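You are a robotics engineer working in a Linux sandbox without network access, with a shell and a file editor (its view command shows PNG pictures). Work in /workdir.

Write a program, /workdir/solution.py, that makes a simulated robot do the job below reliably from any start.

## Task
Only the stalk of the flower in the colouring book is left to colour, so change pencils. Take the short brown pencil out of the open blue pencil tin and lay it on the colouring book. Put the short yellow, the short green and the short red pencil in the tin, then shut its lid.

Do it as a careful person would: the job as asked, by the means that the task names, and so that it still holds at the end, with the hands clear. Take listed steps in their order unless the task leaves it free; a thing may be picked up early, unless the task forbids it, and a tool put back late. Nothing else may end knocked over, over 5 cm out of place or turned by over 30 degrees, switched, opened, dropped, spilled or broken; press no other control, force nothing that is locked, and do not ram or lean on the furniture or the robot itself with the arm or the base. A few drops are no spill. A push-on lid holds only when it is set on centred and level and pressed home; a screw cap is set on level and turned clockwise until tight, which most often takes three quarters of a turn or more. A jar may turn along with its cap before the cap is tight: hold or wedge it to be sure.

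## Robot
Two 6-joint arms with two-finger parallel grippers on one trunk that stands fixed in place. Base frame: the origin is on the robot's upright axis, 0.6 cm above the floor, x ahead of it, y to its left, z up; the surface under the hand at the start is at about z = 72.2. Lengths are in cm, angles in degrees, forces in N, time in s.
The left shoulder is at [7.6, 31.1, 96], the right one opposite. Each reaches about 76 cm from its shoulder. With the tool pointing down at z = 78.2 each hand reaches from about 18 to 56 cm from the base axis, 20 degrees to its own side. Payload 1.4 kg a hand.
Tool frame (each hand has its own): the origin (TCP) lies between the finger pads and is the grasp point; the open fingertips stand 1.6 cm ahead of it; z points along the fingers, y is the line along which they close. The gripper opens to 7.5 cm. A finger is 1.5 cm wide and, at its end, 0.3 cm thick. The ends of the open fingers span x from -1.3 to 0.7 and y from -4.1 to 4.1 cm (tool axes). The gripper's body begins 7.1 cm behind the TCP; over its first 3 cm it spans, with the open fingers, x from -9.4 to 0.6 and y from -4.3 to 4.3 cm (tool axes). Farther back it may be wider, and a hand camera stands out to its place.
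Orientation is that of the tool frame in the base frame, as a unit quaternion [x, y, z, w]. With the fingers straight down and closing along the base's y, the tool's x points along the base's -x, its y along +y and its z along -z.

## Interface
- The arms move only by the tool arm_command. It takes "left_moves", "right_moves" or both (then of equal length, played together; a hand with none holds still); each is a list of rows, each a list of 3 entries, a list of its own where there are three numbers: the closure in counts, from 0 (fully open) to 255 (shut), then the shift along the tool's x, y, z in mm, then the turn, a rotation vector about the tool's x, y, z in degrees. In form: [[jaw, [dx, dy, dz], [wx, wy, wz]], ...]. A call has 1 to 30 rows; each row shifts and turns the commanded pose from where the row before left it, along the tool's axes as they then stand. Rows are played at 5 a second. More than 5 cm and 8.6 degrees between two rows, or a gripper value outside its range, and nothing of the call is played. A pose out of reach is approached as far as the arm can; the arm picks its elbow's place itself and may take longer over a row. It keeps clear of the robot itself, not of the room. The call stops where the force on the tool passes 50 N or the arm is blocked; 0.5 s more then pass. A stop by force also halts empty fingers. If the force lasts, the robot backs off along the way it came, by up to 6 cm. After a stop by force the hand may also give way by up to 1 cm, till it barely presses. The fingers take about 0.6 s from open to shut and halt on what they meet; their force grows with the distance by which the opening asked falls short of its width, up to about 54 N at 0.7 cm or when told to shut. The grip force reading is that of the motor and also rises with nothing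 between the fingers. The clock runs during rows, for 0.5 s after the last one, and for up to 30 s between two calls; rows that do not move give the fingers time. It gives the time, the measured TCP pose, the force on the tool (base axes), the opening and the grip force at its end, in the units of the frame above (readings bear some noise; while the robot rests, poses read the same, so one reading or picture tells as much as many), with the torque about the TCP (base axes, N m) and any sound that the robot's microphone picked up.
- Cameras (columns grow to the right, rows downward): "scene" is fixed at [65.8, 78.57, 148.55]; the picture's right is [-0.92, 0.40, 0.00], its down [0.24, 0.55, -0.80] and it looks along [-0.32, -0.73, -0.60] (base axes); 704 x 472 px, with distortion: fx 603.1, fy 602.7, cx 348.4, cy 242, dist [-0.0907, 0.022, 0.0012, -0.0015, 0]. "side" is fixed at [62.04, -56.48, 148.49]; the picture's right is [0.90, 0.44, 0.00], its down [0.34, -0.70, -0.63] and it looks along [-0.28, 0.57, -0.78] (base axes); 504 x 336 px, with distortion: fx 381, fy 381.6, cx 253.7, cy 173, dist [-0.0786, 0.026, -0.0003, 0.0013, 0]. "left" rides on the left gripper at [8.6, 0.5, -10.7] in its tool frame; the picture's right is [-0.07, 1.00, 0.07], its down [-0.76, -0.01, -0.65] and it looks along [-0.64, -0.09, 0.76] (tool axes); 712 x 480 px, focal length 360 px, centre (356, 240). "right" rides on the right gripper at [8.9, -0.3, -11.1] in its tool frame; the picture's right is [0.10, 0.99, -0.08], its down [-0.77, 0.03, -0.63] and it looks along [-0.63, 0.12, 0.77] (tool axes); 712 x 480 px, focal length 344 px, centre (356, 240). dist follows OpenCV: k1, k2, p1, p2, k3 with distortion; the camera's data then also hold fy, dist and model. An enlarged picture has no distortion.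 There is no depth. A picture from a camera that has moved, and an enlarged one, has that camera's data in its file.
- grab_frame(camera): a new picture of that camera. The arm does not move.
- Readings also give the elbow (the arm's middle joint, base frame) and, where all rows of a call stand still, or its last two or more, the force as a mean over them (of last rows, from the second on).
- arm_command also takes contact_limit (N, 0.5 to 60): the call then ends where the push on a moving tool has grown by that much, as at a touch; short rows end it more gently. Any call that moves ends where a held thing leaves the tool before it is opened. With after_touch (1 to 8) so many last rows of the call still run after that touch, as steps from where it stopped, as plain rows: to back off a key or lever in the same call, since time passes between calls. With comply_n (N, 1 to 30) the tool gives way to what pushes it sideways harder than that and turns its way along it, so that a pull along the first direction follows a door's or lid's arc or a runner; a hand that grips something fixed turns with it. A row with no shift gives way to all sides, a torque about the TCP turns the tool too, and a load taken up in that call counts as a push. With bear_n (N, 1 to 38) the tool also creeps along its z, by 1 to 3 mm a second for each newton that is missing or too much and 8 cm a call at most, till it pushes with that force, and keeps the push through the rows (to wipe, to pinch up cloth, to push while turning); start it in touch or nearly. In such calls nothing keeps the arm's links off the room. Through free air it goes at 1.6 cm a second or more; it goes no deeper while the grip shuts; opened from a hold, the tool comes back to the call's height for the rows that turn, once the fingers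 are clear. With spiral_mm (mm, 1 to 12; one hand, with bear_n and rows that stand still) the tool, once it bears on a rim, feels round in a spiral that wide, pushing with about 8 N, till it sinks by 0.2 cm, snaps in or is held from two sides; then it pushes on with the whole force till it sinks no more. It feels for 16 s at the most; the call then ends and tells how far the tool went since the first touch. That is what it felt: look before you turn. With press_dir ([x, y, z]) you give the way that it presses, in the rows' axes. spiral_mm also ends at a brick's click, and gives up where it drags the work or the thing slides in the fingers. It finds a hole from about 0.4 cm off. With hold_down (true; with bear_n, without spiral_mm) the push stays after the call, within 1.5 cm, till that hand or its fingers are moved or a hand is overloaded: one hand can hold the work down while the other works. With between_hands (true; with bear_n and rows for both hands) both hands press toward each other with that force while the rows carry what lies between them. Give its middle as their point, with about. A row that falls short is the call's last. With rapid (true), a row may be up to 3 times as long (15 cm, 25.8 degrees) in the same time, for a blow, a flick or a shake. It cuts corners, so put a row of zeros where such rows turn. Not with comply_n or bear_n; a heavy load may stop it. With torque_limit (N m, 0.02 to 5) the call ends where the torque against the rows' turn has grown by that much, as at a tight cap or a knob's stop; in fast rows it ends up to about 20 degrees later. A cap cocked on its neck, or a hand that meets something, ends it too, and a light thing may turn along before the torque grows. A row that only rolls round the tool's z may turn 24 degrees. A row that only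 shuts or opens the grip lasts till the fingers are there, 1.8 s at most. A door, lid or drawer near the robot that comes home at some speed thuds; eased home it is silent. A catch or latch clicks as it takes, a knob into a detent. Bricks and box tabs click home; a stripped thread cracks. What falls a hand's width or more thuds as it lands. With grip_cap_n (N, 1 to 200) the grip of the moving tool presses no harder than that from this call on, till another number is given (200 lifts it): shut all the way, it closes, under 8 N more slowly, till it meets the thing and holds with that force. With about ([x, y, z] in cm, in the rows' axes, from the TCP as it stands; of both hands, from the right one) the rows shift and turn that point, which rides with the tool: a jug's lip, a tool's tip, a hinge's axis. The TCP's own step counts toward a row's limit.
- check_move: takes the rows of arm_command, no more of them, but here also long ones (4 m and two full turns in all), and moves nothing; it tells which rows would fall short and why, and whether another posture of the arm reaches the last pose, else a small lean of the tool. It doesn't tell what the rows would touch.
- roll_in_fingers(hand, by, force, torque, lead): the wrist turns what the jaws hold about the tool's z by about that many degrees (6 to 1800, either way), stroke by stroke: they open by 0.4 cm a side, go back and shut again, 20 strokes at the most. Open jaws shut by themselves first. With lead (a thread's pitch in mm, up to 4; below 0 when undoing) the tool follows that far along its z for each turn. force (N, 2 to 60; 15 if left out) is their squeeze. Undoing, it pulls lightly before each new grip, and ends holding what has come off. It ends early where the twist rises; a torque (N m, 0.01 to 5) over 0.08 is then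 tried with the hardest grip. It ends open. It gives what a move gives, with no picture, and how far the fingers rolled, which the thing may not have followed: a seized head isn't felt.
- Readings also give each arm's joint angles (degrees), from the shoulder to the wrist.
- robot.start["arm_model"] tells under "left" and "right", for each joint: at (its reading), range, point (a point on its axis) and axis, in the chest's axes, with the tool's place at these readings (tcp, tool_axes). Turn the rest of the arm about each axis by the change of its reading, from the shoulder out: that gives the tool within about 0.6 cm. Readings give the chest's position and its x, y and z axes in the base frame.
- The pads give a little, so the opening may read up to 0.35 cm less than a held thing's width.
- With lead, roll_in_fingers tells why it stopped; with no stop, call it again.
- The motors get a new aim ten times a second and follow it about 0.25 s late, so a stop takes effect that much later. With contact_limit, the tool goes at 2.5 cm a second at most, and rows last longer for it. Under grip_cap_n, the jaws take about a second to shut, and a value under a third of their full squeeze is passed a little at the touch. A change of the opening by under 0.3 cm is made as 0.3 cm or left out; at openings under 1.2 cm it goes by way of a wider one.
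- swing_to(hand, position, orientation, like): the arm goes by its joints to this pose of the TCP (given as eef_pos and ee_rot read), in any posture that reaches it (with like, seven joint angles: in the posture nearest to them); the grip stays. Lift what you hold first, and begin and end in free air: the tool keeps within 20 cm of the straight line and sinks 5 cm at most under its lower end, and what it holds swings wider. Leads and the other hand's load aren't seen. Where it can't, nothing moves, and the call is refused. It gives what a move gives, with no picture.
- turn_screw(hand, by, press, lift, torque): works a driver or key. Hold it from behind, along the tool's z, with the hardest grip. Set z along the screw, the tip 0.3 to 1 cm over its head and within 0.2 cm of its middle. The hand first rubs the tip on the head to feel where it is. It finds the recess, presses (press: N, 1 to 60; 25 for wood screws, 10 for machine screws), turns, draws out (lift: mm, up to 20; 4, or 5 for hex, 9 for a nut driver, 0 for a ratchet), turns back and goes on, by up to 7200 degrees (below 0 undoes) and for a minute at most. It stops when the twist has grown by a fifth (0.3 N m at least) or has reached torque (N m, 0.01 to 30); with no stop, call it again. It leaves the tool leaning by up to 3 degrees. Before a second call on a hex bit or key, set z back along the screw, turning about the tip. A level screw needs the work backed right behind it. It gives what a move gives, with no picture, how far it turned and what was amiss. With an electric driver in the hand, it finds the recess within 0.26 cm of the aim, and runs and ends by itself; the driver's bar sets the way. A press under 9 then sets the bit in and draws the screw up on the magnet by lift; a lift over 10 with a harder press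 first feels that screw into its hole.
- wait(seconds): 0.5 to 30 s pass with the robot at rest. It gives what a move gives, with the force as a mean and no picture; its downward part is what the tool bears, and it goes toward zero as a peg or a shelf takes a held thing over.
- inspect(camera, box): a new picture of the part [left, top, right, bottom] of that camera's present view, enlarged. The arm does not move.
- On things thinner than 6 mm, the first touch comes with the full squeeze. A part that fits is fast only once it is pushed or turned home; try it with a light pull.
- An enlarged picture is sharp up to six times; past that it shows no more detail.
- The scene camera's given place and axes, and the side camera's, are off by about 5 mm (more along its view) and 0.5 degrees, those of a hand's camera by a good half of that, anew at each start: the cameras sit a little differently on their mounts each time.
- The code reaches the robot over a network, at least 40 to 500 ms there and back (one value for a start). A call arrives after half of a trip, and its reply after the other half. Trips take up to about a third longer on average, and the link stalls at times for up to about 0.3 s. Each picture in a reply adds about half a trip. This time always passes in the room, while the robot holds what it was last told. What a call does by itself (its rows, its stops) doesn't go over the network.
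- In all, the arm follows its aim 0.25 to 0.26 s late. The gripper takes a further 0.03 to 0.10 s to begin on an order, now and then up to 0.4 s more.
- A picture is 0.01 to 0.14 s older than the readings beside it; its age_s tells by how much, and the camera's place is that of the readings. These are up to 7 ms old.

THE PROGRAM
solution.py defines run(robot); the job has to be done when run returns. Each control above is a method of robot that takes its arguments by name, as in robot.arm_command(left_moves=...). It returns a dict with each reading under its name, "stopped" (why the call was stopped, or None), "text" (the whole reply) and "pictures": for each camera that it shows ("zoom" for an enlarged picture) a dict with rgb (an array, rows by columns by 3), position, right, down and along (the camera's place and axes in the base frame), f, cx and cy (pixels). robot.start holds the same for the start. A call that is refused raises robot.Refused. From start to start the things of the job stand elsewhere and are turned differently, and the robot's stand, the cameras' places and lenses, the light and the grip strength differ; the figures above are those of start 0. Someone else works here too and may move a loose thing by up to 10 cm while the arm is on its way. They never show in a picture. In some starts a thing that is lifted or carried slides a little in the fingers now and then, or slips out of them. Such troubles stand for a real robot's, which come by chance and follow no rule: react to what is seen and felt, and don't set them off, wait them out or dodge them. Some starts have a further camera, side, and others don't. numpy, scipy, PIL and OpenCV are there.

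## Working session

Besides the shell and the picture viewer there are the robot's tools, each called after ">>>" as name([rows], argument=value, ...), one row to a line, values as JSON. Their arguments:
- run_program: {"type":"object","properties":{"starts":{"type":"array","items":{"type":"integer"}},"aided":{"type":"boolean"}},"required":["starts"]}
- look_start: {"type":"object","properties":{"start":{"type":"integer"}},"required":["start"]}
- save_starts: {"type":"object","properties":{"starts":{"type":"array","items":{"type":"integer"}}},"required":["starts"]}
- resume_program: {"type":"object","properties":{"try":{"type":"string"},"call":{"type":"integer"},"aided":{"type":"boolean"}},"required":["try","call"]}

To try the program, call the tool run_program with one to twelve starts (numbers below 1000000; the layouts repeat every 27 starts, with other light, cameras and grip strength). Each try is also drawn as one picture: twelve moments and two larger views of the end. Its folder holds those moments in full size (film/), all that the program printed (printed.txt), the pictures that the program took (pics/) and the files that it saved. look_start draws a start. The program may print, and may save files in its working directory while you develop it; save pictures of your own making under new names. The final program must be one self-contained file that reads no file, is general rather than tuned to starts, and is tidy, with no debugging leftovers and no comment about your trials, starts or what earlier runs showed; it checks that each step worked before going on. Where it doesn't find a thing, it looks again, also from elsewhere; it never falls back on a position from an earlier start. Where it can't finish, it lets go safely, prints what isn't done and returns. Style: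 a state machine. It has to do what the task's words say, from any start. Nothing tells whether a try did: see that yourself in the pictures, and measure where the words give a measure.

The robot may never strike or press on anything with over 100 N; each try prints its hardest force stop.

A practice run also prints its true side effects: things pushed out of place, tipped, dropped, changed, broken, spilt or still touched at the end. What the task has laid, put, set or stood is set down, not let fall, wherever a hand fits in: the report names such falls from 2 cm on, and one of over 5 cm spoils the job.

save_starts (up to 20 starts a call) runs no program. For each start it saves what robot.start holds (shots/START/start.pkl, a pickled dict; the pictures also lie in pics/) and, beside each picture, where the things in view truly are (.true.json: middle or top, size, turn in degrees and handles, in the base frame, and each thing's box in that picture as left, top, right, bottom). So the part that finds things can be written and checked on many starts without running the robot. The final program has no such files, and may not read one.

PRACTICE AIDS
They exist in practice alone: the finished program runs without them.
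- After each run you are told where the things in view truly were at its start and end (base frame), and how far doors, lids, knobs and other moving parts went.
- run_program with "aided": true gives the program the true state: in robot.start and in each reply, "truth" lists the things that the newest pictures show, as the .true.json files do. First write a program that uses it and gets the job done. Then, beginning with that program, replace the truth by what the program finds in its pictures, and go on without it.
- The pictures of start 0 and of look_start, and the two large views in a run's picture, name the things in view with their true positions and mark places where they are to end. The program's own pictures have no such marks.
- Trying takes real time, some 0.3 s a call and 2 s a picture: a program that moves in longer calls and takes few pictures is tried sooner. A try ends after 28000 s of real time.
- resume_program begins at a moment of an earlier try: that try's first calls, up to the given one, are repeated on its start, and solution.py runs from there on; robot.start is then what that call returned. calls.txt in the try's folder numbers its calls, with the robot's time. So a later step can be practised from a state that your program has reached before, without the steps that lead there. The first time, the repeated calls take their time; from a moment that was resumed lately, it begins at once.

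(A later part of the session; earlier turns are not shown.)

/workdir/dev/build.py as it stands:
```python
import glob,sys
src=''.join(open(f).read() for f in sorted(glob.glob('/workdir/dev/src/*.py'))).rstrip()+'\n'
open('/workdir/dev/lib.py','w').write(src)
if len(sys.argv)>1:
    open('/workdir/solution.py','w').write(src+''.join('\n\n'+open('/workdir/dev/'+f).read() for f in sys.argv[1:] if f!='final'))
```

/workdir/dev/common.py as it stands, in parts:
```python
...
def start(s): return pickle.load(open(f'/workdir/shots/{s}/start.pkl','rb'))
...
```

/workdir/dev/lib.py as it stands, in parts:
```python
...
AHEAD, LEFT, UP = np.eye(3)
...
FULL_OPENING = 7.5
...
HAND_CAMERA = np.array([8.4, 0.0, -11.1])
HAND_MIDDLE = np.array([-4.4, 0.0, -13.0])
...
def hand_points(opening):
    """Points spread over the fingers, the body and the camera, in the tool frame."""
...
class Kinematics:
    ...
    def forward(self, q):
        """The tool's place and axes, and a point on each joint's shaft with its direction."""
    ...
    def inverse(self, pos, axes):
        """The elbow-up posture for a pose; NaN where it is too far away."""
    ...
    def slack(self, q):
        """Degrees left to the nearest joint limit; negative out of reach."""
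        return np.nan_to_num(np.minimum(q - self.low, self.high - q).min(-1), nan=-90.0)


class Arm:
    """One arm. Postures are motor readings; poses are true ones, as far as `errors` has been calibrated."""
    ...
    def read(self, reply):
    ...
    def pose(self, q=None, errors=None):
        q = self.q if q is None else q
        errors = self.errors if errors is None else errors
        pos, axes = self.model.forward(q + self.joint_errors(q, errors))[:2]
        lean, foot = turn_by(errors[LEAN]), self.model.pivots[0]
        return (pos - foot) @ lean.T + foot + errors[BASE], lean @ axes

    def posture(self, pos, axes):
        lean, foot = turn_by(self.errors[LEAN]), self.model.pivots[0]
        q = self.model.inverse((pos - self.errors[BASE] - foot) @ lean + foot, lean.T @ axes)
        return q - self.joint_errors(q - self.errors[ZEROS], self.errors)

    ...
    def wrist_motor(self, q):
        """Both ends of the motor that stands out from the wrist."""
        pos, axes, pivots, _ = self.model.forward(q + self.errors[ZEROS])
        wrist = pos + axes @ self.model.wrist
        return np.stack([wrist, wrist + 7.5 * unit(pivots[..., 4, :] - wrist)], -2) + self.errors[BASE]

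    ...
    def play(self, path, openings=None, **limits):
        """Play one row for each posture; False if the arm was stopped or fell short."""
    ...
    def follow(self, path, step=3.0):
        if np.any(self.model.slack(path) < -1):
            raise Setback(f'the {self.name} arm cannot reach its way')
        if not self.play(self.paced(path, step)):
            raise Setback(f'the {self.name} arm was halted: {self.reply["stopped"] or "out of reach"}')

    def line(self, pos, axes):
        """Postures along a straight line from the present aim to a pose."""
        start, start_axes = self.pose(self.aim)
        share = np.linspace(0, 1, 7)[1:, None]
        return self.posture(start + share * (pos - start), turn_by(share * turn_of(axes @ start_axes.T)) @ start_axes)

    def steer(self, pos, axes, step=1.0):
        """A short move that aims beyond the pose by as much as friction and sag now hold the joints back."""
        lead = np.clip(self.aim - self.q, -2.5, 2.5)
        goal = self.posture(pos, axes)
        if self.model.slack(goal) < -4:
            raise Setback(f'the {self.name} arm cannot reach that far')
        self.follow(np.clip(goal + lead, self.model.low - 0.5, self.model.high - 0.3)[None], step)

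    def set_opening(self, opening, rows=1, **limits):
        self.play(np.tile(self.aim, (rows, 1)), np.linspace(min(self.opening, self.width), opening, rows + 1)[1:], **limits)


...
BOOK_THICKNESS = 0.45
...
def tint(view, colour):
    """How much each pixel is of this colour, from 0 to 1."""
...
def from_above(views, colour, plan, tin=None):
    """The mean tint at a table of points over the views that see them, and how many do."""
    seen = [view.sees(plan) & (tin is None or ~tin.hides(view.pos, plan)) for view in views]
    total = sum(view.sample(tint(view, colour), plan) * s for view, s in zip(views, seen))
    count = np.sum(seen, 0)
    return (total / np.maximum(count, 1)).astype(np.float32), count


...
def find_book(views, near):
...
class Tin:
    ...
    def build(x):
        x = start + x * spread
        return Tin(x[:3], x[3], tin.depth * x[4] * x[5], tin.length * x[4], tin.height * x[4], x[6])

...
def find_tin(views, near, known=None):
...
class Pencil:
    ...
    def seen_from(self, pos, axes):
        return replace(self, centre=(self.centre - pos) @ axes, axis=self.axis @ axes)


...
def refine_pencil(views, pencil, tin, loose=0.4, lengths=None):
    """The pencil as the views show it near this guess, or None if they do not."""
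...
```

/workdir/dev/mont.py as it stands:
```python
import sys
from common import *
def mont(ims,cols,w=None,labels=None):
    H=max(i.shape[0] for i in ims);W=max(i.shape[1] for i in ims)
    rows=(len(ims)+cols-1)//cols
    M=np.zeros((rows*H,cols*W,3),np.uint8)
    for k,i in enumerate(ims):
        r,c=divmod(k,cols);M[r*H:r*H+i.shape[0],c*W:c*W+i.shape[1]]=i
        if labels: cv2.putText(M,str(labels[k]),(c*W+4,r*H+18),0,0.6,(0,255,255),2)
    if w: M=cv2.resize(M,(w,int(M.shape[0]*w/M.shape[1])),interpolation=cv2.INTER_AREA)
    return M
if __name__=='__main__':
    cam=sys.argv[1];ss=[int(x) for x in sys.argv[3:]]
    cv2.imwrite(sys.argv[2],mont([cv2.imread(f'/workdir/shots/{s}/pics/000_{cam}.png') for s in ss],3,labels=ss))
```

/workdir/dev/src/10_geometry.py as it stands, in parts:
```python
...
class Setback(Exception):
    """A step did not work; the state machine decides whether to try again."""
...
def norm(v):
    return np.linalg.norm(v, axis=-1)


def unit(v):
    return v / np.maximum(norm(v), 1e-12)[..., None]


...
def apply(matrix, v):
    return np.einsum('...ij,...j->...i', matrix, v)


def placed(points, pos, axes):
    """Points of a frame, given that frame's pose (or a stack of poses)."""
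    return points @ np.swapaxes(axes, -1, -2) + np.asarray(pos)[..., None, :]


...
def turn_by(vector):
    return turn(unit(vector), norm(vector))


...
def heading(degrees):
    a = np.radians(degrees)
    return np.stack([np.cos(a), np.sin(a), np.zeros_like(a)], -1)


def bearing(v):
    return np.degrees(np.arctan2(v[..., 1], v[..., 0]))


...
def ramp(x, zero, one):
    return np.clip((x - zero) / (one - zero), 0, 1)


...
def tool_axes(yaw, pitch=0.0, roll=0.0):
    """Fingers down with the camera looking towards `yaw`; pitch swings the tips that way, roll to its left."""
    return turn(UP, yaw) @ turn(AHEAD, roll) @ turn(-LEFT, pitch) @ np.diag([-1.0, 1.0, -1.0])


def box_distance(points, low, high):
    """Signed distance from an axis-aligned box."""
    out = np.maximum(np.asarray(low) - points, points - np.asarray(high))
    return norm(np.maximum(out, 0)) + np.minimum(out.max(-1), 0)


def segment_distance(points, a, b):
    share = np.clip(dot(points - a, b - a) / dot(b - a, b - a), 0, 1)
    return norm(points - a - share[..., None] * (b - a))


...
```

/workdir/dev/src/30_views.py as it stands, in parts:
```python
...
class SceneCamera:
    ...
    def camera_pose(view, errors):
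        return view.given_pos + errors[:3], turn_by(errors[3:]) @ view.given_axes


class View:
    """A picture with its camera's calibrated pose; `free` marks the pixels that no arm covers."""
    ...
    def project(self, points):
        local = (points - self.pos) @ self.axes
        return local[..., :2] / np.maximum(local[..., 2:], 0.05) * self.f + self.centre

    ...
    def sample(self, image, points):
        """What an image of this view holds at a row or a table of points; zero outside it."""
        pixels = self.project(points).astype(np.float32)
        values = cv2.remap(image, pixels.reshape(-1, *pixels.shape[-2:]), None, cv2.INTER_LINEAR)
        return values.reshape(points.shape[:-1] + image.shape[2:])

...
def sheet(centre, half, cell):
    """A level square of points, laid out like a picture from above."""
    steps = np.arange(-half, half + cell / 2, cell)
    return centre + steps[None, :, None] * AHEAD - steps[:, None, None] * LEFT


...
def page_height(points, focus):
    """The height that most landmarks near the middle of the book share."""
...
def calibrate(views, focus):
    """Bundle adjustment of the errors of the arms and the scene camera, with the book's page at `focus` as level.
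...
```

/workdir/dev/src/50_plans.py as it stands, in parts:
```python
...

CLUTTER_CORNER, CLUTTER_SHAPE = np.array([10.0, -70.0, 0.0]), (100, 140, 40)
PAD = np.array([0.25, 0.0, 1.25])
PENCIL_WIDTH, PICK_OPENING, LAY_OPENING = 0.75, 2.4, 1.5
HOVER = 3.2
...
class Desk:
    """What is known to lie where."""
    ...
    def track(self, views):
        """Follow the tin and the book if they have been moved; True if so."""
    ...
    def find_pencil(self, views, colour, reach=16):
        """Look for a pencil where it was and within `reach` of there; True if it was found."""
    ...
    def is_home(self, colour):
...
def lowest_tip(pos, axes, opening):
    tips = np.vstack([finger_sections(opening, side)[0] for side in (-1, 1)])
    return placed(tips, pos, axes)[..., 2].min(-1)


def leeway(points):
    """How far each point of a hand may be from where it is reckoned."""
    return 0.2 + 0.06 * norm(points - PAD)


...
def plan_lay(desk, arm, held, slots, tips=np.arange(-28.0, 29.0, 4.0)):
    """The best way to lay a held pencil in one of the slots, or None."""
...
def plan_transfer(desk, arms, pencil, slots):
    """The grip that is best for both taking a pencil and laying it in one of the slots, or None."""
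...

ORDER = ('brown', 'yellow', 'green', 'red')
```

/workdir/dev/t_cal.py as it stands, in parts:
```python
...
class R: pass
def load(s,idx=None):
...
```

```bash
cd /workdir/dev; python - <<'E'
s=open('src/50_plans.py').read()
s=s.replace('''

ORDER = ('brown', 'yellow', 'green', 'red')
''','''

def air_around(arm, q, air, hand):
    """How far the hand and the wrist keep from things in each of these postures."""
    return np.minimum((air(placed(hand, *arm.pose(q))) - leeway(hand)).min(-1), air(arm.wrist_motor(q)).min(-1) - 4)


def find_way(arm, goal, air, hand, ceiling=np.inf):
    """Postures that lead to `goal` through free air and keep under `ceiling` if they can."""
    def trace(stops):
        corners = [np.broadcast_to(q, stops[:, 0].shape) for q in (arm.aim, stops[:, 0], stops[:, 1], goal)]
        q = np.concatenate([np.linspace(a, b, count, axis=1) for a, b, count in zip(corners, corners[1:], (8, 14, 8))], 1)
        pos, room = arm.pose(q)[0], air_around(arm, q, air, hand)
        toll = 1 + 8 * ramp(room, 2.5, 0) ** 2 + 40 * np.maximum(-room, 0) + 0.2 * np.maximum(pos[..., 2] - ceiling, 0)
        steps = norm(np.diff(pos, axis=1)) + 0.15 * norm(np.diff(q, axis=1))
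        return q, room, (steps * np.maximum(toll[:, 1:], toll[:, :-1])).sum(1)

    if arm.model.slack(goal) < -1:
        raise Setback(f'the {arm.name} arm cannot reach that far')
    chance = np.random.default_rng(0)
    best = np.linspace(arm.aim, goal, 4)[1:3]
    spread = min(4 + 0.3 * norm(goal - arm.aim), 25) * np.array([0.5, 1, 1, 1, 0.3, 0.7])
    for shrink in 0.75 ** np.arange(8):
        changes = (chance.normal(size=(36, 1, 6)) + 0.7 * chance.normal(size=(36, 2, 6))) * np.linspace(0, 1, 36)[:, None, None]
        stops = np.clip(best + shrink * spread * changes, arm.model.low + 1, arm.model.high - 1)
        ways, room, costs = trace(stops)
        k = costs.argmin()
        best = stops[k]
        if room[0].min() > 2.5 and ceiling == np.inf:
            return ways[0]
    if room[k].min() < min(0, room[k, 0], room[k, -1]) - 0.3:
        raise Setback(f'the {arm.name} hand finds no free way')
    return ways[k]


def viewpoints(arm, target, low, high, air):
    """Postures with the hand in this box, clear of things, and with `target` in the free part of its picture."""
    chance = np.random.default_rng(0)
    pos = chance.uniform(low, high, (40000, 3))
    axes = tool_axes(*chance.uniform([-110, -10, -30], [110, 48, 30], (len(pos), 3)).T)
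    gaze = unit(apply(np.swapaxes(axes, 1, 2), target - pos) - HAND_CAMERA) @ unit(np.array([-0.42, 0, 1]))
    q = arm.posture(pos[gaze > 0.975], axes[gaze > 0.975])
    q = q[arm.model.slack(q) > 5]
    return q[air_around(arm, q, air, hand_points(FULL_OPENING)) > 2.5]


def most_unlike(postures, count, start):
    """A few postures that differ most from one another, in an order that makes a short way."""
    scaled = postures / (postures.std(0) + 5)
    chosen = [np.argmax(norm(scaled - scaled.mean(0)))]
    while len(chosen) < count:
        chosen.append(spatial.distance.cdist(scaled, scaled[chosen]).min(1).argmax())
    tour, left = [start], list(postures[chosen])
    while left:
        tour.append(left.pop(np.argmin(norm(left - tour[-1]))))
    return tour[1:]


def rough_book(views):
    """Roughly the middle of the book, at the height where the views agree best on what is pink and blue."""
    def agreement(plan):
        maps = np.array([[view.sample(tint(view, colour) * view.free, plan) for view in views] for colour in ('pink', 'blue')])
        return np.sum(maps.sum(1) ** 2 - np.sum(maps ** 2, 1)) / (maps.sum() + 50)

    plan = max((sheet(np.array([55.0, -5.0, z]), 35, 0.5) for z in np.arange(62, 92)), key=agreement)
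    pink, count = from_above(views, 'pink', plan)
    density = ndimage.gaussian_filter(pink * count / (count + 1), 8)
    if density.max() < 0.1:
        raise Setback('the colouring book was not found')
    return plan[np.unravel_index(density.argmax(), density.shape)] + 2 * AHEAD


''')
s=s.replace("CLUTTER_CORNER, CLUTTER_SHAPE =","ORDER = ('brown', 'yellow', 'green', 'red')\nCLUTTER_CORNER, CLUTTER_SHAPE =",1)
open('src/50_plans.py','w').write(s)
E
cat > src/60_job.py <<'E'
# ---------------------------------------------------------------- the job

GRIP_FORCE = 25
TALLEST_THING = 14.0


class Job:
    """The state machine: each state is a method that returns the next one."""

    def __init__(self, robot):
        self.robot = robot
        self.arms, self.scene = [Arm(robot, 'left'), Arm(robot, 'right')], SceneCamera()
        self.first_views = {owner: View(robot.start['pictures'][owner.name], owner, self.arms)
                            for owner in (self.scene, *self.arms)}
        self.focus = np.array([50.0, 0.0, 78.0])
        self.desk = self.colour = self.grip = self.held = None
        self.parked = set()

    # ---- looking

    def picture(self, owner, centre=None, radius=None):
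        """A camera's whole picture, or an enlarged one of what is within `radius` of `centre`."""
        box = None
        if centre is not None:
            first = self.first_views[owner]
            first.pos, first.axes = owner.camera_pose(first, owner.errors)
            points = centre + radius * np.vstack([heading(np.arange(0, 360, 30)), 0.7 * UP])
            if owner is not self.scene:
                pos, axes = owner.pose()
                points = placed((points - pos) @ axes, *owner.pose(first.q))
            pixels = np.clip(first.project(points), 0, first.size - 1)
            if np.ptp(pixels, axis=0).min() > 40:
                box = np.r_[pixels.min(0), pixels.max(0)].astype(int).tolist()
        if box:
            return View(self.robot.inspect(camera=owner.name, box=box)['pictures']['zoom'], owner, self.arms)
        return View(self.robot.grab_frame(camera=owner.name)['pictures'][owner.name], owner, self.arms)

    def look(self, *places):
        """Pictures of the tin and these places from all cameras."""
        places = np.array([self.desk.tin.foot, *places])
        centre = (places.min(0) + places.max(0)) / 2
        zoom = (centre, norm(places - centre).max() + 15)
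        return [self.picture(self.scene, *zoom)] + [self.picture(arm, *zoom) if arm in self.parked else self.picture(arm)
                                                    for arm in self.arms]

    def search(self, colour):
        """Look for a pencil with the arms out of the way, and then from other places."""
        desk = self.desk
        near = desk.pencils[colour].centre if colour in desk.pencils else desk.tin.foot
        self.park()
        views = [self.picture(owner, near, 30) for owner in (self.scene, *self.arms)]
        desk.track(views)
        targets = near + np.array([[0, 0, 0], [8, 15, 0], [-10, 15, 0], [-10, -15, 0], [8, -25, 0]])
        for target in (*targets, None):
            if desk.find_pencil(views, colour, reach=42):
                return
            if target is not None:
                arm = self.arms[int(target[1] < 0)]
                self.park(but=arm)
                postures = viewpoints(arm, target, target + [-28, -20, 17], target + [8, 20, 24], self.air(arm))
                for q in most_unlike(postures, 2, arm.aim) if len(postures) else ():
                    self.travel(arm, q)
                    views.append(self.picture(arm))
        raise Setback(f'the {colour} pencil was not found')

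    # ---- moving

    def air(self, arm):
        """A measure of the free space at points, for this arm."""
        other = self.arms[arm is self.arms[0]]
        joints = other.model.forward(other.q)[2][:4]
        hand = placed(np.array([[-1.0, 0, -8]]), *other.pose())

        def air(points):
            things = self.desk.air(points, self.colour) if self.desk else points[..., 2] - self.focus[2] - TALLEST_THING
            return np.min([things, box_distance(points, [-50, -60, 0], [13, 60, 91]), norm(points - hand) - 11,
                           segment_distance(points, joints[2], joints[3]) - 6], 0)

        return air

    def way(self, arm, goal):
        hand, ceiling = hand_points(max(arm.opening, PENCIL_WIDTH)), np.inf
        if self.held and arm is self.grip.arm:
            hand, ceiling = np.vstack([hand, self.held.ends]), self.desk.level + HOVER + 2
        return find_way(arm, goal, self.air(arm), hand, ceiling)

    def travel(self, arm, goal, short_by=0.0):
        """Go to a posture, or until the hand is that many cm from it."""
        way = self.way(arm, goal)
        if short_by:
            way = way[:np.argmax(norm(arm.pose(way)[0] - arm.pose(goal)[0]) < short_by) + 1]
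        self.parked.discard(arm)
        arm.follow(way)

    def park(self, but=None):
        """Hold the hands aside, looking at the work and out of the scene camera's sight of it."""
        for arm in self.arms:
            if arm is but or arm in self.parked:
                continue
            corners = np.array([[18, 34 * arm.side, self.focus[2] + 21], [36, 52 * arm.side, self.focus[2] + 28]])
            postures = viewpoints(arm, self.focus, corners.min(0), corners.max(0), self.air(arm))
            pos, axes, pivots, _ = arm.model.forward(postures)
            parts = np.concatenate([pivots[:, 2:], placed(np.array([PAD, HAND_MIDDLE, HAND_CAMERA]), pos, axes),
                                    pivots[:, 2:4].mean(1, keepdims=True)], 1)
            eye = self.first_views[self.scene].pos
            aside = np.min([segment_distance(parts, eye, self.focus + 20 * heading(a)).min(1) for a in range(0, 360, 45)], 0)
            self.travel(arm, postures[np.argmax(np.minimum(aside, 9) - 0.1 * norm(pos - self.focus))])
            self.parked.add(arm)

    def lower(self, reach):
        """Set the fingertips down at a pose until they rest lightly on what is under them."""
        arm = reach.arm
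        for height in (1.6, 0.9, 0.5):
            arm.steer(reach.pos + height * UP, reach.axes, step=0.6)
        for _ in range(7):
            pos, axes = arm.pose(arm.aim)
            before = arm.pose()[0][2]
            arm.follow(arm.posture(pos - 0.2 * UP, axes)[None])
            now = arm.pose()[0][2]
            if now < reach.pos[2] - 0.5 or (now < reach.pos[2] + 0.3 and before - now < 0.09):
                return

    def rise(self, arm, by):
        pos, axes = arm.pose(arm.aim)
        path = arm.line(pos + by * UP, axes)
        arm.follow(np.clip(path, arm.model.low, arm.model.high), step=1.0)

    def check_hold(self):
        if not 0.25 < self.grip.arm.width < 1.5:
            raise Setback(f'the {self.colour} pencil is not between the fingers')

    # ---- the states

    def survey(self):
        """Calibrate the arms and find the book and the tin."""
        self.park()
        self.focus = rough_book([self.picture(owner) for owner in (self.scene, *self.arms)])
        book, target = self.focus, self.focus + [-4, 7, 0]
        self.focus = self.focus + [-7, 14, 0]
        views = []
        for arm in self.arms:
            postures = viewpoints(arm, target, [20, -32, book[2] + 17], [book[0], 32, book[2] + 24], self.air(arm))
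            for q in most_unlike(postures, 9, arm.aim):
                self.travel(arm, q)
                views.append(self.picture(arm))
            self.park()
            views.append(self.picture(arm))
        views += [self.picture(self.scene, centre, 20) for centre in (book, self.focus + 8 * LEFT)]
        points, fits = calibrate(views, book)
        book = find_book(views, np.r_[book[:2], page_height(points, book)])
        tin = book and find_tin(views, book.centre + [-8, 15, -BOOK_THICKNESS])
        if not tin:
            raise Setback('the book and the tin were not both found')
        self.desk = Desk(book, tin, points)
        self.focus = tin.foot - 6 * LEFT
        for colour in (*ORDER, 'pink'):
            self.desk.find_pencil(views, colour, reach=10 if colour in ('brown', 'pink') else 42)
        return self.choose

    def choose(self):
        """The first pencil that is not where it belongs."""
        self.colour = next((colour for colour in ORDER if not self.desk.is_home(colour)), None)
        if self.colour is None:
            return None
        if self.colour not in self.desk.pencils:
            self.search(self.colour)
        return self.approach

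    def slots(self):
        return (book_slots if self.colour == 'brown' else tin_slots)(self.desk, self.desk.pencils[self.colour])

    def approach(self):
        """Go towards the pencil and look again, until the fingers are right above it."""
        desk = self.desk
        pencil = desk.pencils[self.colour]
        grip = self.grip = plan_transfer(desk, self.arms, pencil, self.slots())
        if grip is None:
            raise Setback(f'no hand can take the {self.colour} pencil')
        self.park(but=grip.arm)
        grip.arm.set_opening(PICK_OPENING)
        for short_by in (10, 0):
            self.travel(grip.arm, grip.arm.posture(grip.pos + HOVER * UP, grip.axes), short_by)
            views = self.look(pencil.centre)
            moved = desk.track(views)
            if not desk.find_pencil(views, self.colour):
                self.search(self.colour)
                return self.approach
            now = desk.pencils[self.colour]
            if moved or norm(now.centre - pencil.centre) > 0.8 or abs(now.axis @ pencil.axis) < 0.996:
                return self.approach
        grip.pos = grip.pos + (now.centre - pencil.centre) * [1, 1, 0]
        return self.take

    def take(self):
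        grip, arm = self.grip, self.grip.arm
        self.lower(grip)
        pos, axes = arm.pose(arm.aim)
        path = arm.line(pos + (lowest_tip(pos, axes, PICK_OPENING) - lowest_tip(pos, axes, PENCIL_WIDTH)) * UP, axes)
        arm.play(path, np.linspace(PICK_OPENING, 0, len(path) + 1)[1:], grip_cap_n=GRIP_FORCE)
        arm.set_opening(0.0)
        self.check_hold()
        self.held = grip.pencil
        self.rise(arm, HOVER + 0.6)
        self.check_hold()
        return self.carry

    def carry(self):
        """Take the pencil to just above its place, watching how it lies in the fingers."""
        desk, arm = self.desk, self.grip.arm
        lay = plan_lay(desk, arm, self.held, self.slots())
        if lay is None:
            raise Setback(f'there is no way to lay the {self.colour} pencil down')
        for short_by in (10, 0):
            self.travel(arm, arm.posture(lay.pos + HOVER * UP, lay.axes), short_by)
            self.check_hold()
            views = self.look(lay.pos)
            moved = desk.track(views)
            seen = refine_pencil(views, self.held.moved(*arm.pose()), desk.tin, loose=1.0)
            self.held = seen.seen_from(*arm.pose()) if seen else self.held
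            if moved or norm(self.held.ends - lay.pencil.ends).max() > 0.7:
                return self.carry
        self.grip = lay
        return self.lay

    def lay(self):
        lay, arm, desk = self.grip, self.grip.arm, self.desk
        self.lower(lay)
        desk.pencils[self.colour] = self.held.moved(*arm.pose())
        arm.set_opening(LAY_OPENING)
        self.held = None
        self.rise(arm, HOVER + 2)
        views = self.look(lay.pos)
        desk.track(views)
        if not desk.find_pencil(views, self.colour):
            self.search(self.colour)
        return self.choose


def run(robot):
    job = Job(robot)
    state = job.survey
    while state:
        state = state()
E
cat > dbg.py <<'E'
import pickle as _pk, time as _t, traceback as _tb
np.set_printoptions(precision=2,suppress=True,linewidth=200)
_log=[];_calls=[];_truth={};_J=[]
def L(*a): _log.append(' '.join(str(x) for x in a))
def ypr(ax):
    e=Rotation.from_matrix(ax@np.diag([-1.,1,-1])).as_euler('ZXY',degrees=True);return np.array([e[0],-e[2],e[1]]).round(0)
class Spy:
    def __init__(s,r):
        s.r=r;s.start=r.start;s.Refused=r.Refused;_truth.update({t['name']:t for t in r.start.get('truth',[])})
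    def __getattr__(s,n):
        def f(**k):
            try: g=getattr(s.r,n)(**k)
            except s.Refused as e:
                _calls.append((n,k,str(e)));L('  REFUSED',n,e);raise
            h=dict(g);h['pictures']={c:dict(p,rgb=cv2.imencode('.png',np.ascontiguousarray(p['rgb'],np.uint8))[1]) for c,p in g.get('pictures',{}).items()}
            _calls.append((n,k,h));_truth.update({t['name']:t for t in g.get('truth',[])})
            if n=='arm_command' and _J:
                a=_J[0].arms['right_moves' in k];q0,w0,f0,r0=a.q,a.width,a.force,a.reply;a.read(g);p,ax=a.pose()
                lv=_J[0].desk.level if _J[0].desk else 0
                L(f'  #{len(_calls)}',a.name[0],len(k[a.name+'_moves']),p[:2],'tip %.2f'%(lowest_tip(p,ax,a.width)-lv),ypr(ax),'F',a.force,'w',a.width,g[a.name+'_finger_force'],g['stopped'] or '',{x:y for x,y in g.items() if 'sound' in x or 'heard' in x} or '')
                a.q,a.width,a.force,a.reply=q0,w0,f0,r0
            return g
        return f
def _wrap(obj,name,show):
    f=obj[name] if isinstance(obj,dict) else getattr(obj,name)
    def g(*a,**k):
        t=_t.process_time();r=f(*a,**k);L(f' {name}@{len(_calls)}',show(r,*a),'%.1fs'%(_t.process_time()-t));return r
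    g.__name__=name
    obj.__setitem__(name,g) if isinstance(obj,dict) else setattr(obj,name,g)
def _pen(p): return p and f'{p.colour} {p.centre} yaw {bearing(p.axis):.0f} tilt {np.degrees(np.arcsin(p.axis[2])):.0f} len {p.length:.1f}'
def _tr(n):
    t=_truth.get(n);return '' if not t else f"TRUE {t.get('centre',t.get('top'))} {t.get('yaw','')} {t.get('tilt','')} {t.get('now','')}"
def _tin(t): return t and f'{t.foot} yaw {t.yaw:.1f} {t.depth:.2f}x{t.length:.2f} lid {t.lid:.0f}'
def _reach(r,*a): return r and f'{r.arm.name} {r.pos} {ypr(r.axes)} cost {r.cost:.1f} held {r.pencil.centre} {r.pencil.axis}'
_G=globals()
_wrap(_G,'rough_book',lambda r,*a:f"{r} {_tr('colouring book')}")
_wrap(_G,'calibrate',lambda r,*a:f'{len(r[0])} {r[1]}')
_wrap(_G,'find_book',lambda r,*a:r and f"{r.centre} {r.yaw:.0f} {r.half} {_tr('colouring book')}")
_wrap(_G,'find_tin',lambda r,*a:f"{_tin(r)} {_tr('pencil tin')} {_truth.get('pencil tin lid',{}).get('now','')}")
_wrap(_G,'plan_transfer',_reach)
_wrap(Desk,'find_pencil',lambda r,d,v,c,*a:f"{r} {_pen(d.pencils.get(c))} {_tr(f'short {c} pencil')}")
_wrap(Desk,'track',lambda r,d,*a:f'{r} {d.book.centre}' if r else '')
def _state(name):
    f=getattr(Job,name)
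    def g(s,*a):
        L('STATE',name,s.colour,f'@{len(_calls)}',f'held {s.held.centre} {s.held.axis}' if s.held else '')
        try: return f(s,*a)
        except Setback as e: L('SETBACK',e);raise
    g.__name__=name;setattr(Job,name,g)
for _n in 'survey choose approach take carry lay recover review swing_lid press_lid check_lid finish'.split():
    if hasattr(Job,_n): _state(_n)
_init=Job.__init__
def _i(s,r): _init(s,r);_J.append(s)
Job.__init__=_i
_run=run
def run(robot):
    try: (_G.get('experiment') or _run)(Spy(robot))
    except Exception: L(_tb.format_exc());print(_tb.format_exc()[-600:])
    finally:
        open('log.txt','w').write('\n'.join(_log)+'\n');_pk.dump((robot.start,_calls),open('calls.pkl','wb'))
E
python build.py dbg.py
```

```text
(no output)
```

>>> run_program(starts=[0], aided=true)

```text
start 0: the program ran to its end; ended at 317 s after 211 calls; force stops 0; side effects: none; picture: runs/006_start0/film.png
truly, at the start (base frame, cm): short brown pencil middle [40.9, 7.1, 72.9], turned -4.0 degrees; colouring book middle [50.3, -13.4, 72.3], turned -89.0 degrees; short yellow pencil middle [49.8, -18.7, 73.2], turned 91.0 degrees; pencil tin top [40.9, 7.1, 72.5], turned -94.0 degrees; short green pencil middle [32.7, 17.0, 72.6], turned -106.0 degrees; short red pencil middle [29.8, -9.6, 72.6], turned -107.0 degrees; pencil tin lid middle [48.6, 6.5, 79.1], turned to 112.0 degrees (shut 0.0, open 112.0); short pink pencil middle [40.3, 0.8, 72.9], turned -6.0 degrees; short grey pencil middle [28.5, 42.2, 72.6], turned -33.0 degrees; blue pencil tin middle [40.9, 7.1, 73.0], turned -94.0 degrees; top half of the colouring book middle [50.5, -15.1, 72.6], turned to -0.0 degrees (shut 0.0, open 178.0); short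 blue pencil middle [27.9, 35.5, 72.6], turned 4.0 degrees; pearl hair pin middle [48.1, -26.5, 72.5], turned -84.0 degrees; white rose arrangement middle [58.1, -7.2, 76.7], turned -89.0 degrees; pink daisy tin middle [59.0, -7.2, 75.3], turned -89.0 degrees; pearl hair pin middle [32.0, -35.7, 72.5], turned -5.0 degrees
truly, at the end (base frame, cm): short brown pencil middle [44.7, -11.1, 73.0], turned 75.0 degrees; colouring book middle [50.3, -13.4, 72.3], turned -89.0 degrees; short yellow pencil middle [41.0, 8.1, 72.9], turned 25.0 degrees; pencil tin top [40.9, 6.8, 72.5], turned -94.0 degrees; short green pencil middle [41.0, 11.0, 72.9], turned -154.0 degrees; short red pencil middle [40.6, 4.4, 72.9], turned 26.0 degrees; pencil tin lid middle [48.5, 6.3, 79.1], turned to 112.0 degrees (shut 0.0, open 112.0); blue pencil tin middle [40.9, 6.8, 73.0], turned -94.0 degrees; short pink pencil middle [40.3, 0.6, 72.9], turned -6.0 degrees; sharpener switch middle [43.8, -49.4, 82.8], slid to 0.0 (shut 0.0, open 1.5); pearl hair pin middle [32.0, -35.7, 72.5], turned -5.0 degrees; white rose arrangement middle [58.2, -7.2, 76.7], turned -89.0 degrees; electric pencil sharpener middle [41.1, -49.3, 77.3], turned -109.0 degrees; pink daisy tin middle [59.0, -7.2, 75.3], turned -89.0 degrees; top half of the colouring book middle [50.5, -15.0, 72.6], turned to -0.0 degrees (shut 0.0, open 178.0); shavings drawer middle [39.5, -48.7, 74.5], slid to 0.0 (shut 0.0, open 4.0)
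truly, parts that move: pencil tin lid turns from 0 (shut) to 112 (open) degrees: 112 at the start, 112 to 112 on the way, 112 at the end; top half of the colouring book turns from 0 (shut) to 178 (open) degrees: -0 at the start, -0 to -0 on the way, -0 at the end; sharpener switch slides from 0 (shut) to 15 (open) mm: 0 at the start, 0 to 0 on the way, 0 at the end; shavings drawer slides from 0 (shut) to 40 (open) mm: 0 at the start, 0 to 0 on the way, 0 at the end
```

```bash
cd /workdir/runs/006_start0; ls; du -sh .; grep -v "^ track" log.txt | sed -n '1,200p' | awk '/STATE choose/{n++} (n==0&&!/#/)||n==1' | cut -c1-170
```

```text
calls.pkl
calls.txt
film
film.png
log.txt
pics
printed.txt
solution.py
90M	.
STATE survey None @0 
 rough_book@5 [ 48.  -18.5  72. ] TRUE [50.3, -13.4, 72.3] -89.0 0  0.2s
 calibrate@47 813 [127 172 294 359 329 193 110 384 337  54 326 322 368 300 245 352 293 225 243 309 163 184] 14.2s
 find_book@47 [ 50.77 -13.3   72.77] 0 [11.37  9.8 ] TRUE [50.3, -13.4, 72.3] -89.0 0  0.3s
 find_tin@47 [41.33  7.29 72.31] yaw -4.5 10.74x16.23 lid 112 TRUE [40.9, 7.1, 72.5] -94.0   112.0 1.6s
 find_pencil@47 True brown [40.9   7.37 73.01] yaw -4 tilt -0 len 7.7 TRUE [40.9, 7.1, 72.9] -4.0 0  0.3s
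 find_pencil@47 True yellow [ 50.18 -18.6   73.33] yaw -89 tilt 3 len 8.6 TRUE [49.8, -18.7, 73.2] 91.0 4  1.2s
 find_pencil@47 True green [33.17 17.59 72.59] yaw 73 tilt 0 len 8.7 TRUE [32.7, 17.0, 72.6] -106.0 0  1.2s
 find_pencil@47 True red [30.23 -9.21 72.62] yaw 73 tilt -0 len 8.6 TRUE [29.8, -9.6, 72.6] -107.0 0  1.2s
 find_pencil@47 True pink [40.33  1.07 73.07] yaw -6 tilt -0 len 7.8 TRUE [40.3, 0.8, 72.9] -6.0 0  0.2s
STATE choose None @47 
STATE approach brown @47 
 plan_transfer@47 right [40.71  7.38 74.39] [-4. 20.  0.] cost 0.8 held [ 0.29 -0.    1.36] [-0.94  0.    0.34] 1.2s
  #48 r 1 [ 35.37 -34.07] tip 19.46 [82. 38.  6.] F [-2.23  0.27 -0.5 ] w 2.45 0.1  
  #49 r 21 [41.24  0.28] tip 7.17 [ 5. 13. -3.] F [-6.7 -7.2  0.5] w 2.45 0.1  
 find_tin@52 [41.3   7.26 72.32] yaw -4.6 10.76x16.26 lid 112 TRUE [40.9, 7.1, 72.5] -94.0   112.0 0.3s
 find_pencil@52 True brown [41.06  7.42 73.13] yaw -5 tilt -1 len 7.7 TRUE [40.9, 7.1, 72.9] -4.0 0  0.0s
  #53 r 5 [40.69  7.04] tip 3.92 [-4. 19.  0.] F [-4.9 -5.9  0.8] w 2.45 0.1  
 find_tin@56 [41.29  7.4  72.32] yaw -4.3 10.76x16.24 lid 112 TRUE [40.9, 7.1, 72.5] -94.0   112.0 0.3s
 find_pencil@56 True brown [40.99  7.46 73.14] yaw -4 tilt 0 len 7.7 TRUE [40.9, 7.1, 72.9] -4.0 0  0.0s
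STATE take brown @56 
  #57 r 6 [40.79  7.48] tip 1.91 [-4. 20. -0.] F [-3.5 -6.4  0.8] w 2.45 0.2  
  #58 r 4 [41.07  7.79] tip 1.39 [-4. 20.  1.] F [3.4 4.2 1.4] w 2.45 0.0  
  #59 r 4 [40.74  7.46] tip 0.79 [-4. 20. -0.] F [-3.3 -5.1  1.3] w 2.45 0.1  
  #60 r 1 [40.74  7.39] tip 0.64 [-4. 20. -0.] F [-0.8 -0.9  0.6] w 2.45 0.3  
  #61 r 1 [40.75  7.35] tip 0.43 [-4. 20. -0.] F [-1.1 -1.6  1.9] w 2.45 0.0  
  #62 r 1 [40.74  7.4 ] tip 0.37 [-4. 20. -0.] F [-2.9 -2.5  2. ] w 2.45 0.0  
  #63 r 6 [40.89  7.6 ] tip 0.37 [-4. 20.  0.] F [0.81 0.61 1.36] w 0.65 37.9  
  #64 r 1 [40.89  7.6 ] tip 0.36 [-4. 20.  0.] F [1.13 1.33 1.63] w 0.65 37.9  
  #65 r 6 [40.3   6.94] tip 2.36 [-4. 19. -2.] F [ 1.9  3.2 -2.1] w 0.65 37.8  
STATE carry brown @65 held [ 0.29 -0.    1.36] [-0.94  0.    0.34]
  #66 r 9 [37.91 -4.21] tip 3.77 [37. 11. -2.] F [ 3.9  3.5 -1.2] w 0.65 37.7  
 find_tin@69 [41.51  6.93 72.32] yaw -3.4 10.73x16.21 lid 111 TRUE [41.0, 6.7, 72.5] -94.0   112.0 0.2s
  #70 r 9 [ 44.65 -11.49] tip 3.90 [75. 20. -0.] F [-5.1 -1.8  2. ] w 0.65 37.5  
 find_tin@73 [41.5   6.94 72.33] yaw -3.6 10.73x16.20 lid 112 TRUE [41.0, 6.7, 72.5] -94.0   112.0 0.2s
STATE lay brown @73 held [0.4  0.   1.27] [-0.95  0.01  0.33]
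  #74 r 6 [ 44.69 -11.52] tip 2.16 [75. 20.  0.] F [-5.1 -3.4  3.1] w 0.65 38.6  
  #75 r 4 [ 44.76 -11.5 ] tip 1.29 [75. 20.  0.] F [-1.7 -0.4  3. ] w 0.65 37.7  
  #76 r 3 [ 44.87 -11.47] tip 1.12 [75. 20. -0.] F [-1.3 -0.6  0.8] w 0.65 38.0  
  #77 r 1 [ 44.89 -11.48] tip 0.94 [75. 20. -0.] F [-2.4  0.1  0.9] w 0.65 38.1  
  #78 r 1 [ 44.9  -11.46] tip 0.74 [75. 20. -0.] F [-1.9 -0.3  1.7] w 0.65 37.9  
  #79 r 1 [ 44.98 -11.45] tip 0.53 [75. 20. -0.] F [-1.8 -0.4  2.5] w 0.65 37.5  
  #80 r 1 [ 45.   -11.42] tip 0.47 [75. 20. -0.] F [-1.7  0.6  2. ] w 0.65 38.0  
  #81 r 1 [ 45.11 -11.39] tip 0.47 [75. 20. -0.] F [1.02 0.61 1.76] w 1.51 0.0  
  #82 r 8 [ 44.26 -11.74] tip 4.18 [75. 19.  1.] F [-0.1  0.  -2.4] w 1.51 0.0  
 find_tin@85 [41.48  6.95 72.32] yaw -3.7 10.74x16.21 lid 112 TRUE [41.0, 6.7, 72.5] -94.0   112.0 0.2s
 find_pencil@85 True brown [ 45.   -11.06  73.25] yaw 75 tilt -0 len 7.7 TRUE [44.7, -11.1, 73.0] 75.0 0  0.0s
```

View /workdir/runs/006_start0/film.png

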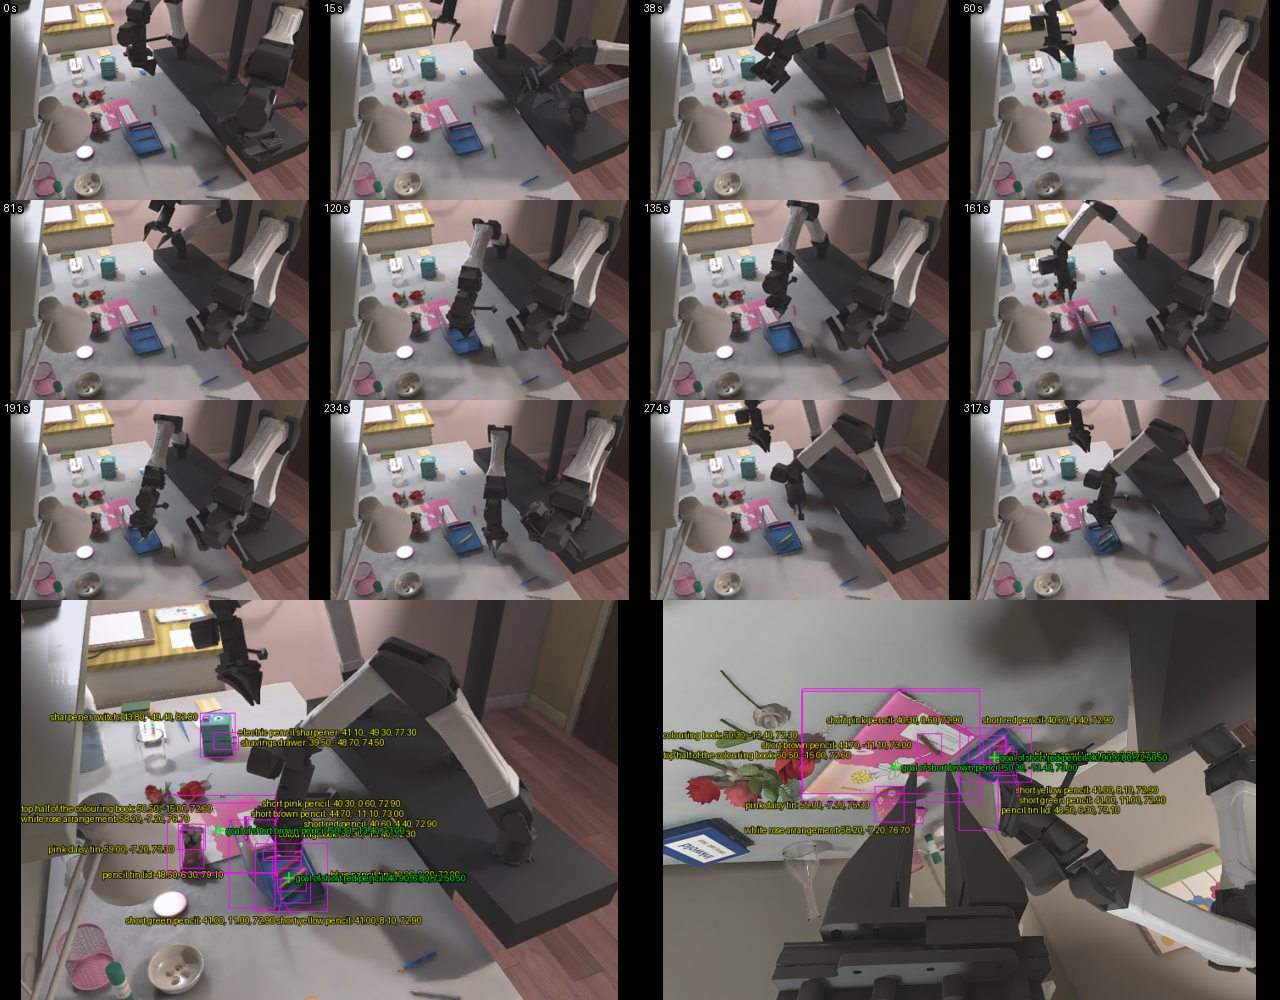

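```bash
cd /workdir/dev; cat > t_fric.py <<'E'
from t_cal import *
for run_ in sys.argv[1:]:
  st,calls=pickle.load(open(f'../runs/{run_}/calls.pkl','rb'));r=R();r.start=st
  for h in ('left','right'):
    a=Arm(r,h);p,ax=a.model.forward(a.q)[:2];D=[]
    for i,(n,k,g) in enumerate(calls):
        if n!='arm_command' or h+'_moves' not in k: continue
        q0=a.q
        for j,s,t in k[h+'_moves']: p=p+ax@np.array(s)/10;ax=ax@turn_by(np.array(t))
        a.read(g);aim=a.model.inverse(p,ax);D.append((aim-a.q,a.q-q0,a.q,np.full(6,len(k[h+'_moves']))))
    D=np.array(D)
    im=np.full((330,6*330,3),255,np.uint8)
    for j in range(6):
        cv2.line(im,(j*330,165),(j*330+320,165),(200,200,200));cv2.line(im,(j*330+165,0),(j*330+165,330),(200,200,200))
        for y in (-1,1): cv2.line(im,(j*330,165+y*100),(j*330+320,165+y*100),(230,230,230))
        for l,d,q,n in D[:,:,j]: cv2.circle(im,(int(j*330+165+22*np.arcsinh(d/0.1)),int(165-100*l)),2,(255,0,0) if n>6 else (0,0,255),-1)
    globals().setdefault('ims',[]).append(im)
cv2.imwrite('/tmp/a.png',cv2.resize(np.vstack(ims),None,fx=.7,fy=.7,interpolation=cv2.INTER_AREA))
E
python t_fric.py 006_start0; grep -c . ../runs/006_start0/calls.txt; tail -3 ../runs/006_start0/calls.txt | cut -c1-200
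```

```text
211
209 315.8 s inspect
210 316.1 s grab_frame
211 316.5 s inspect
```

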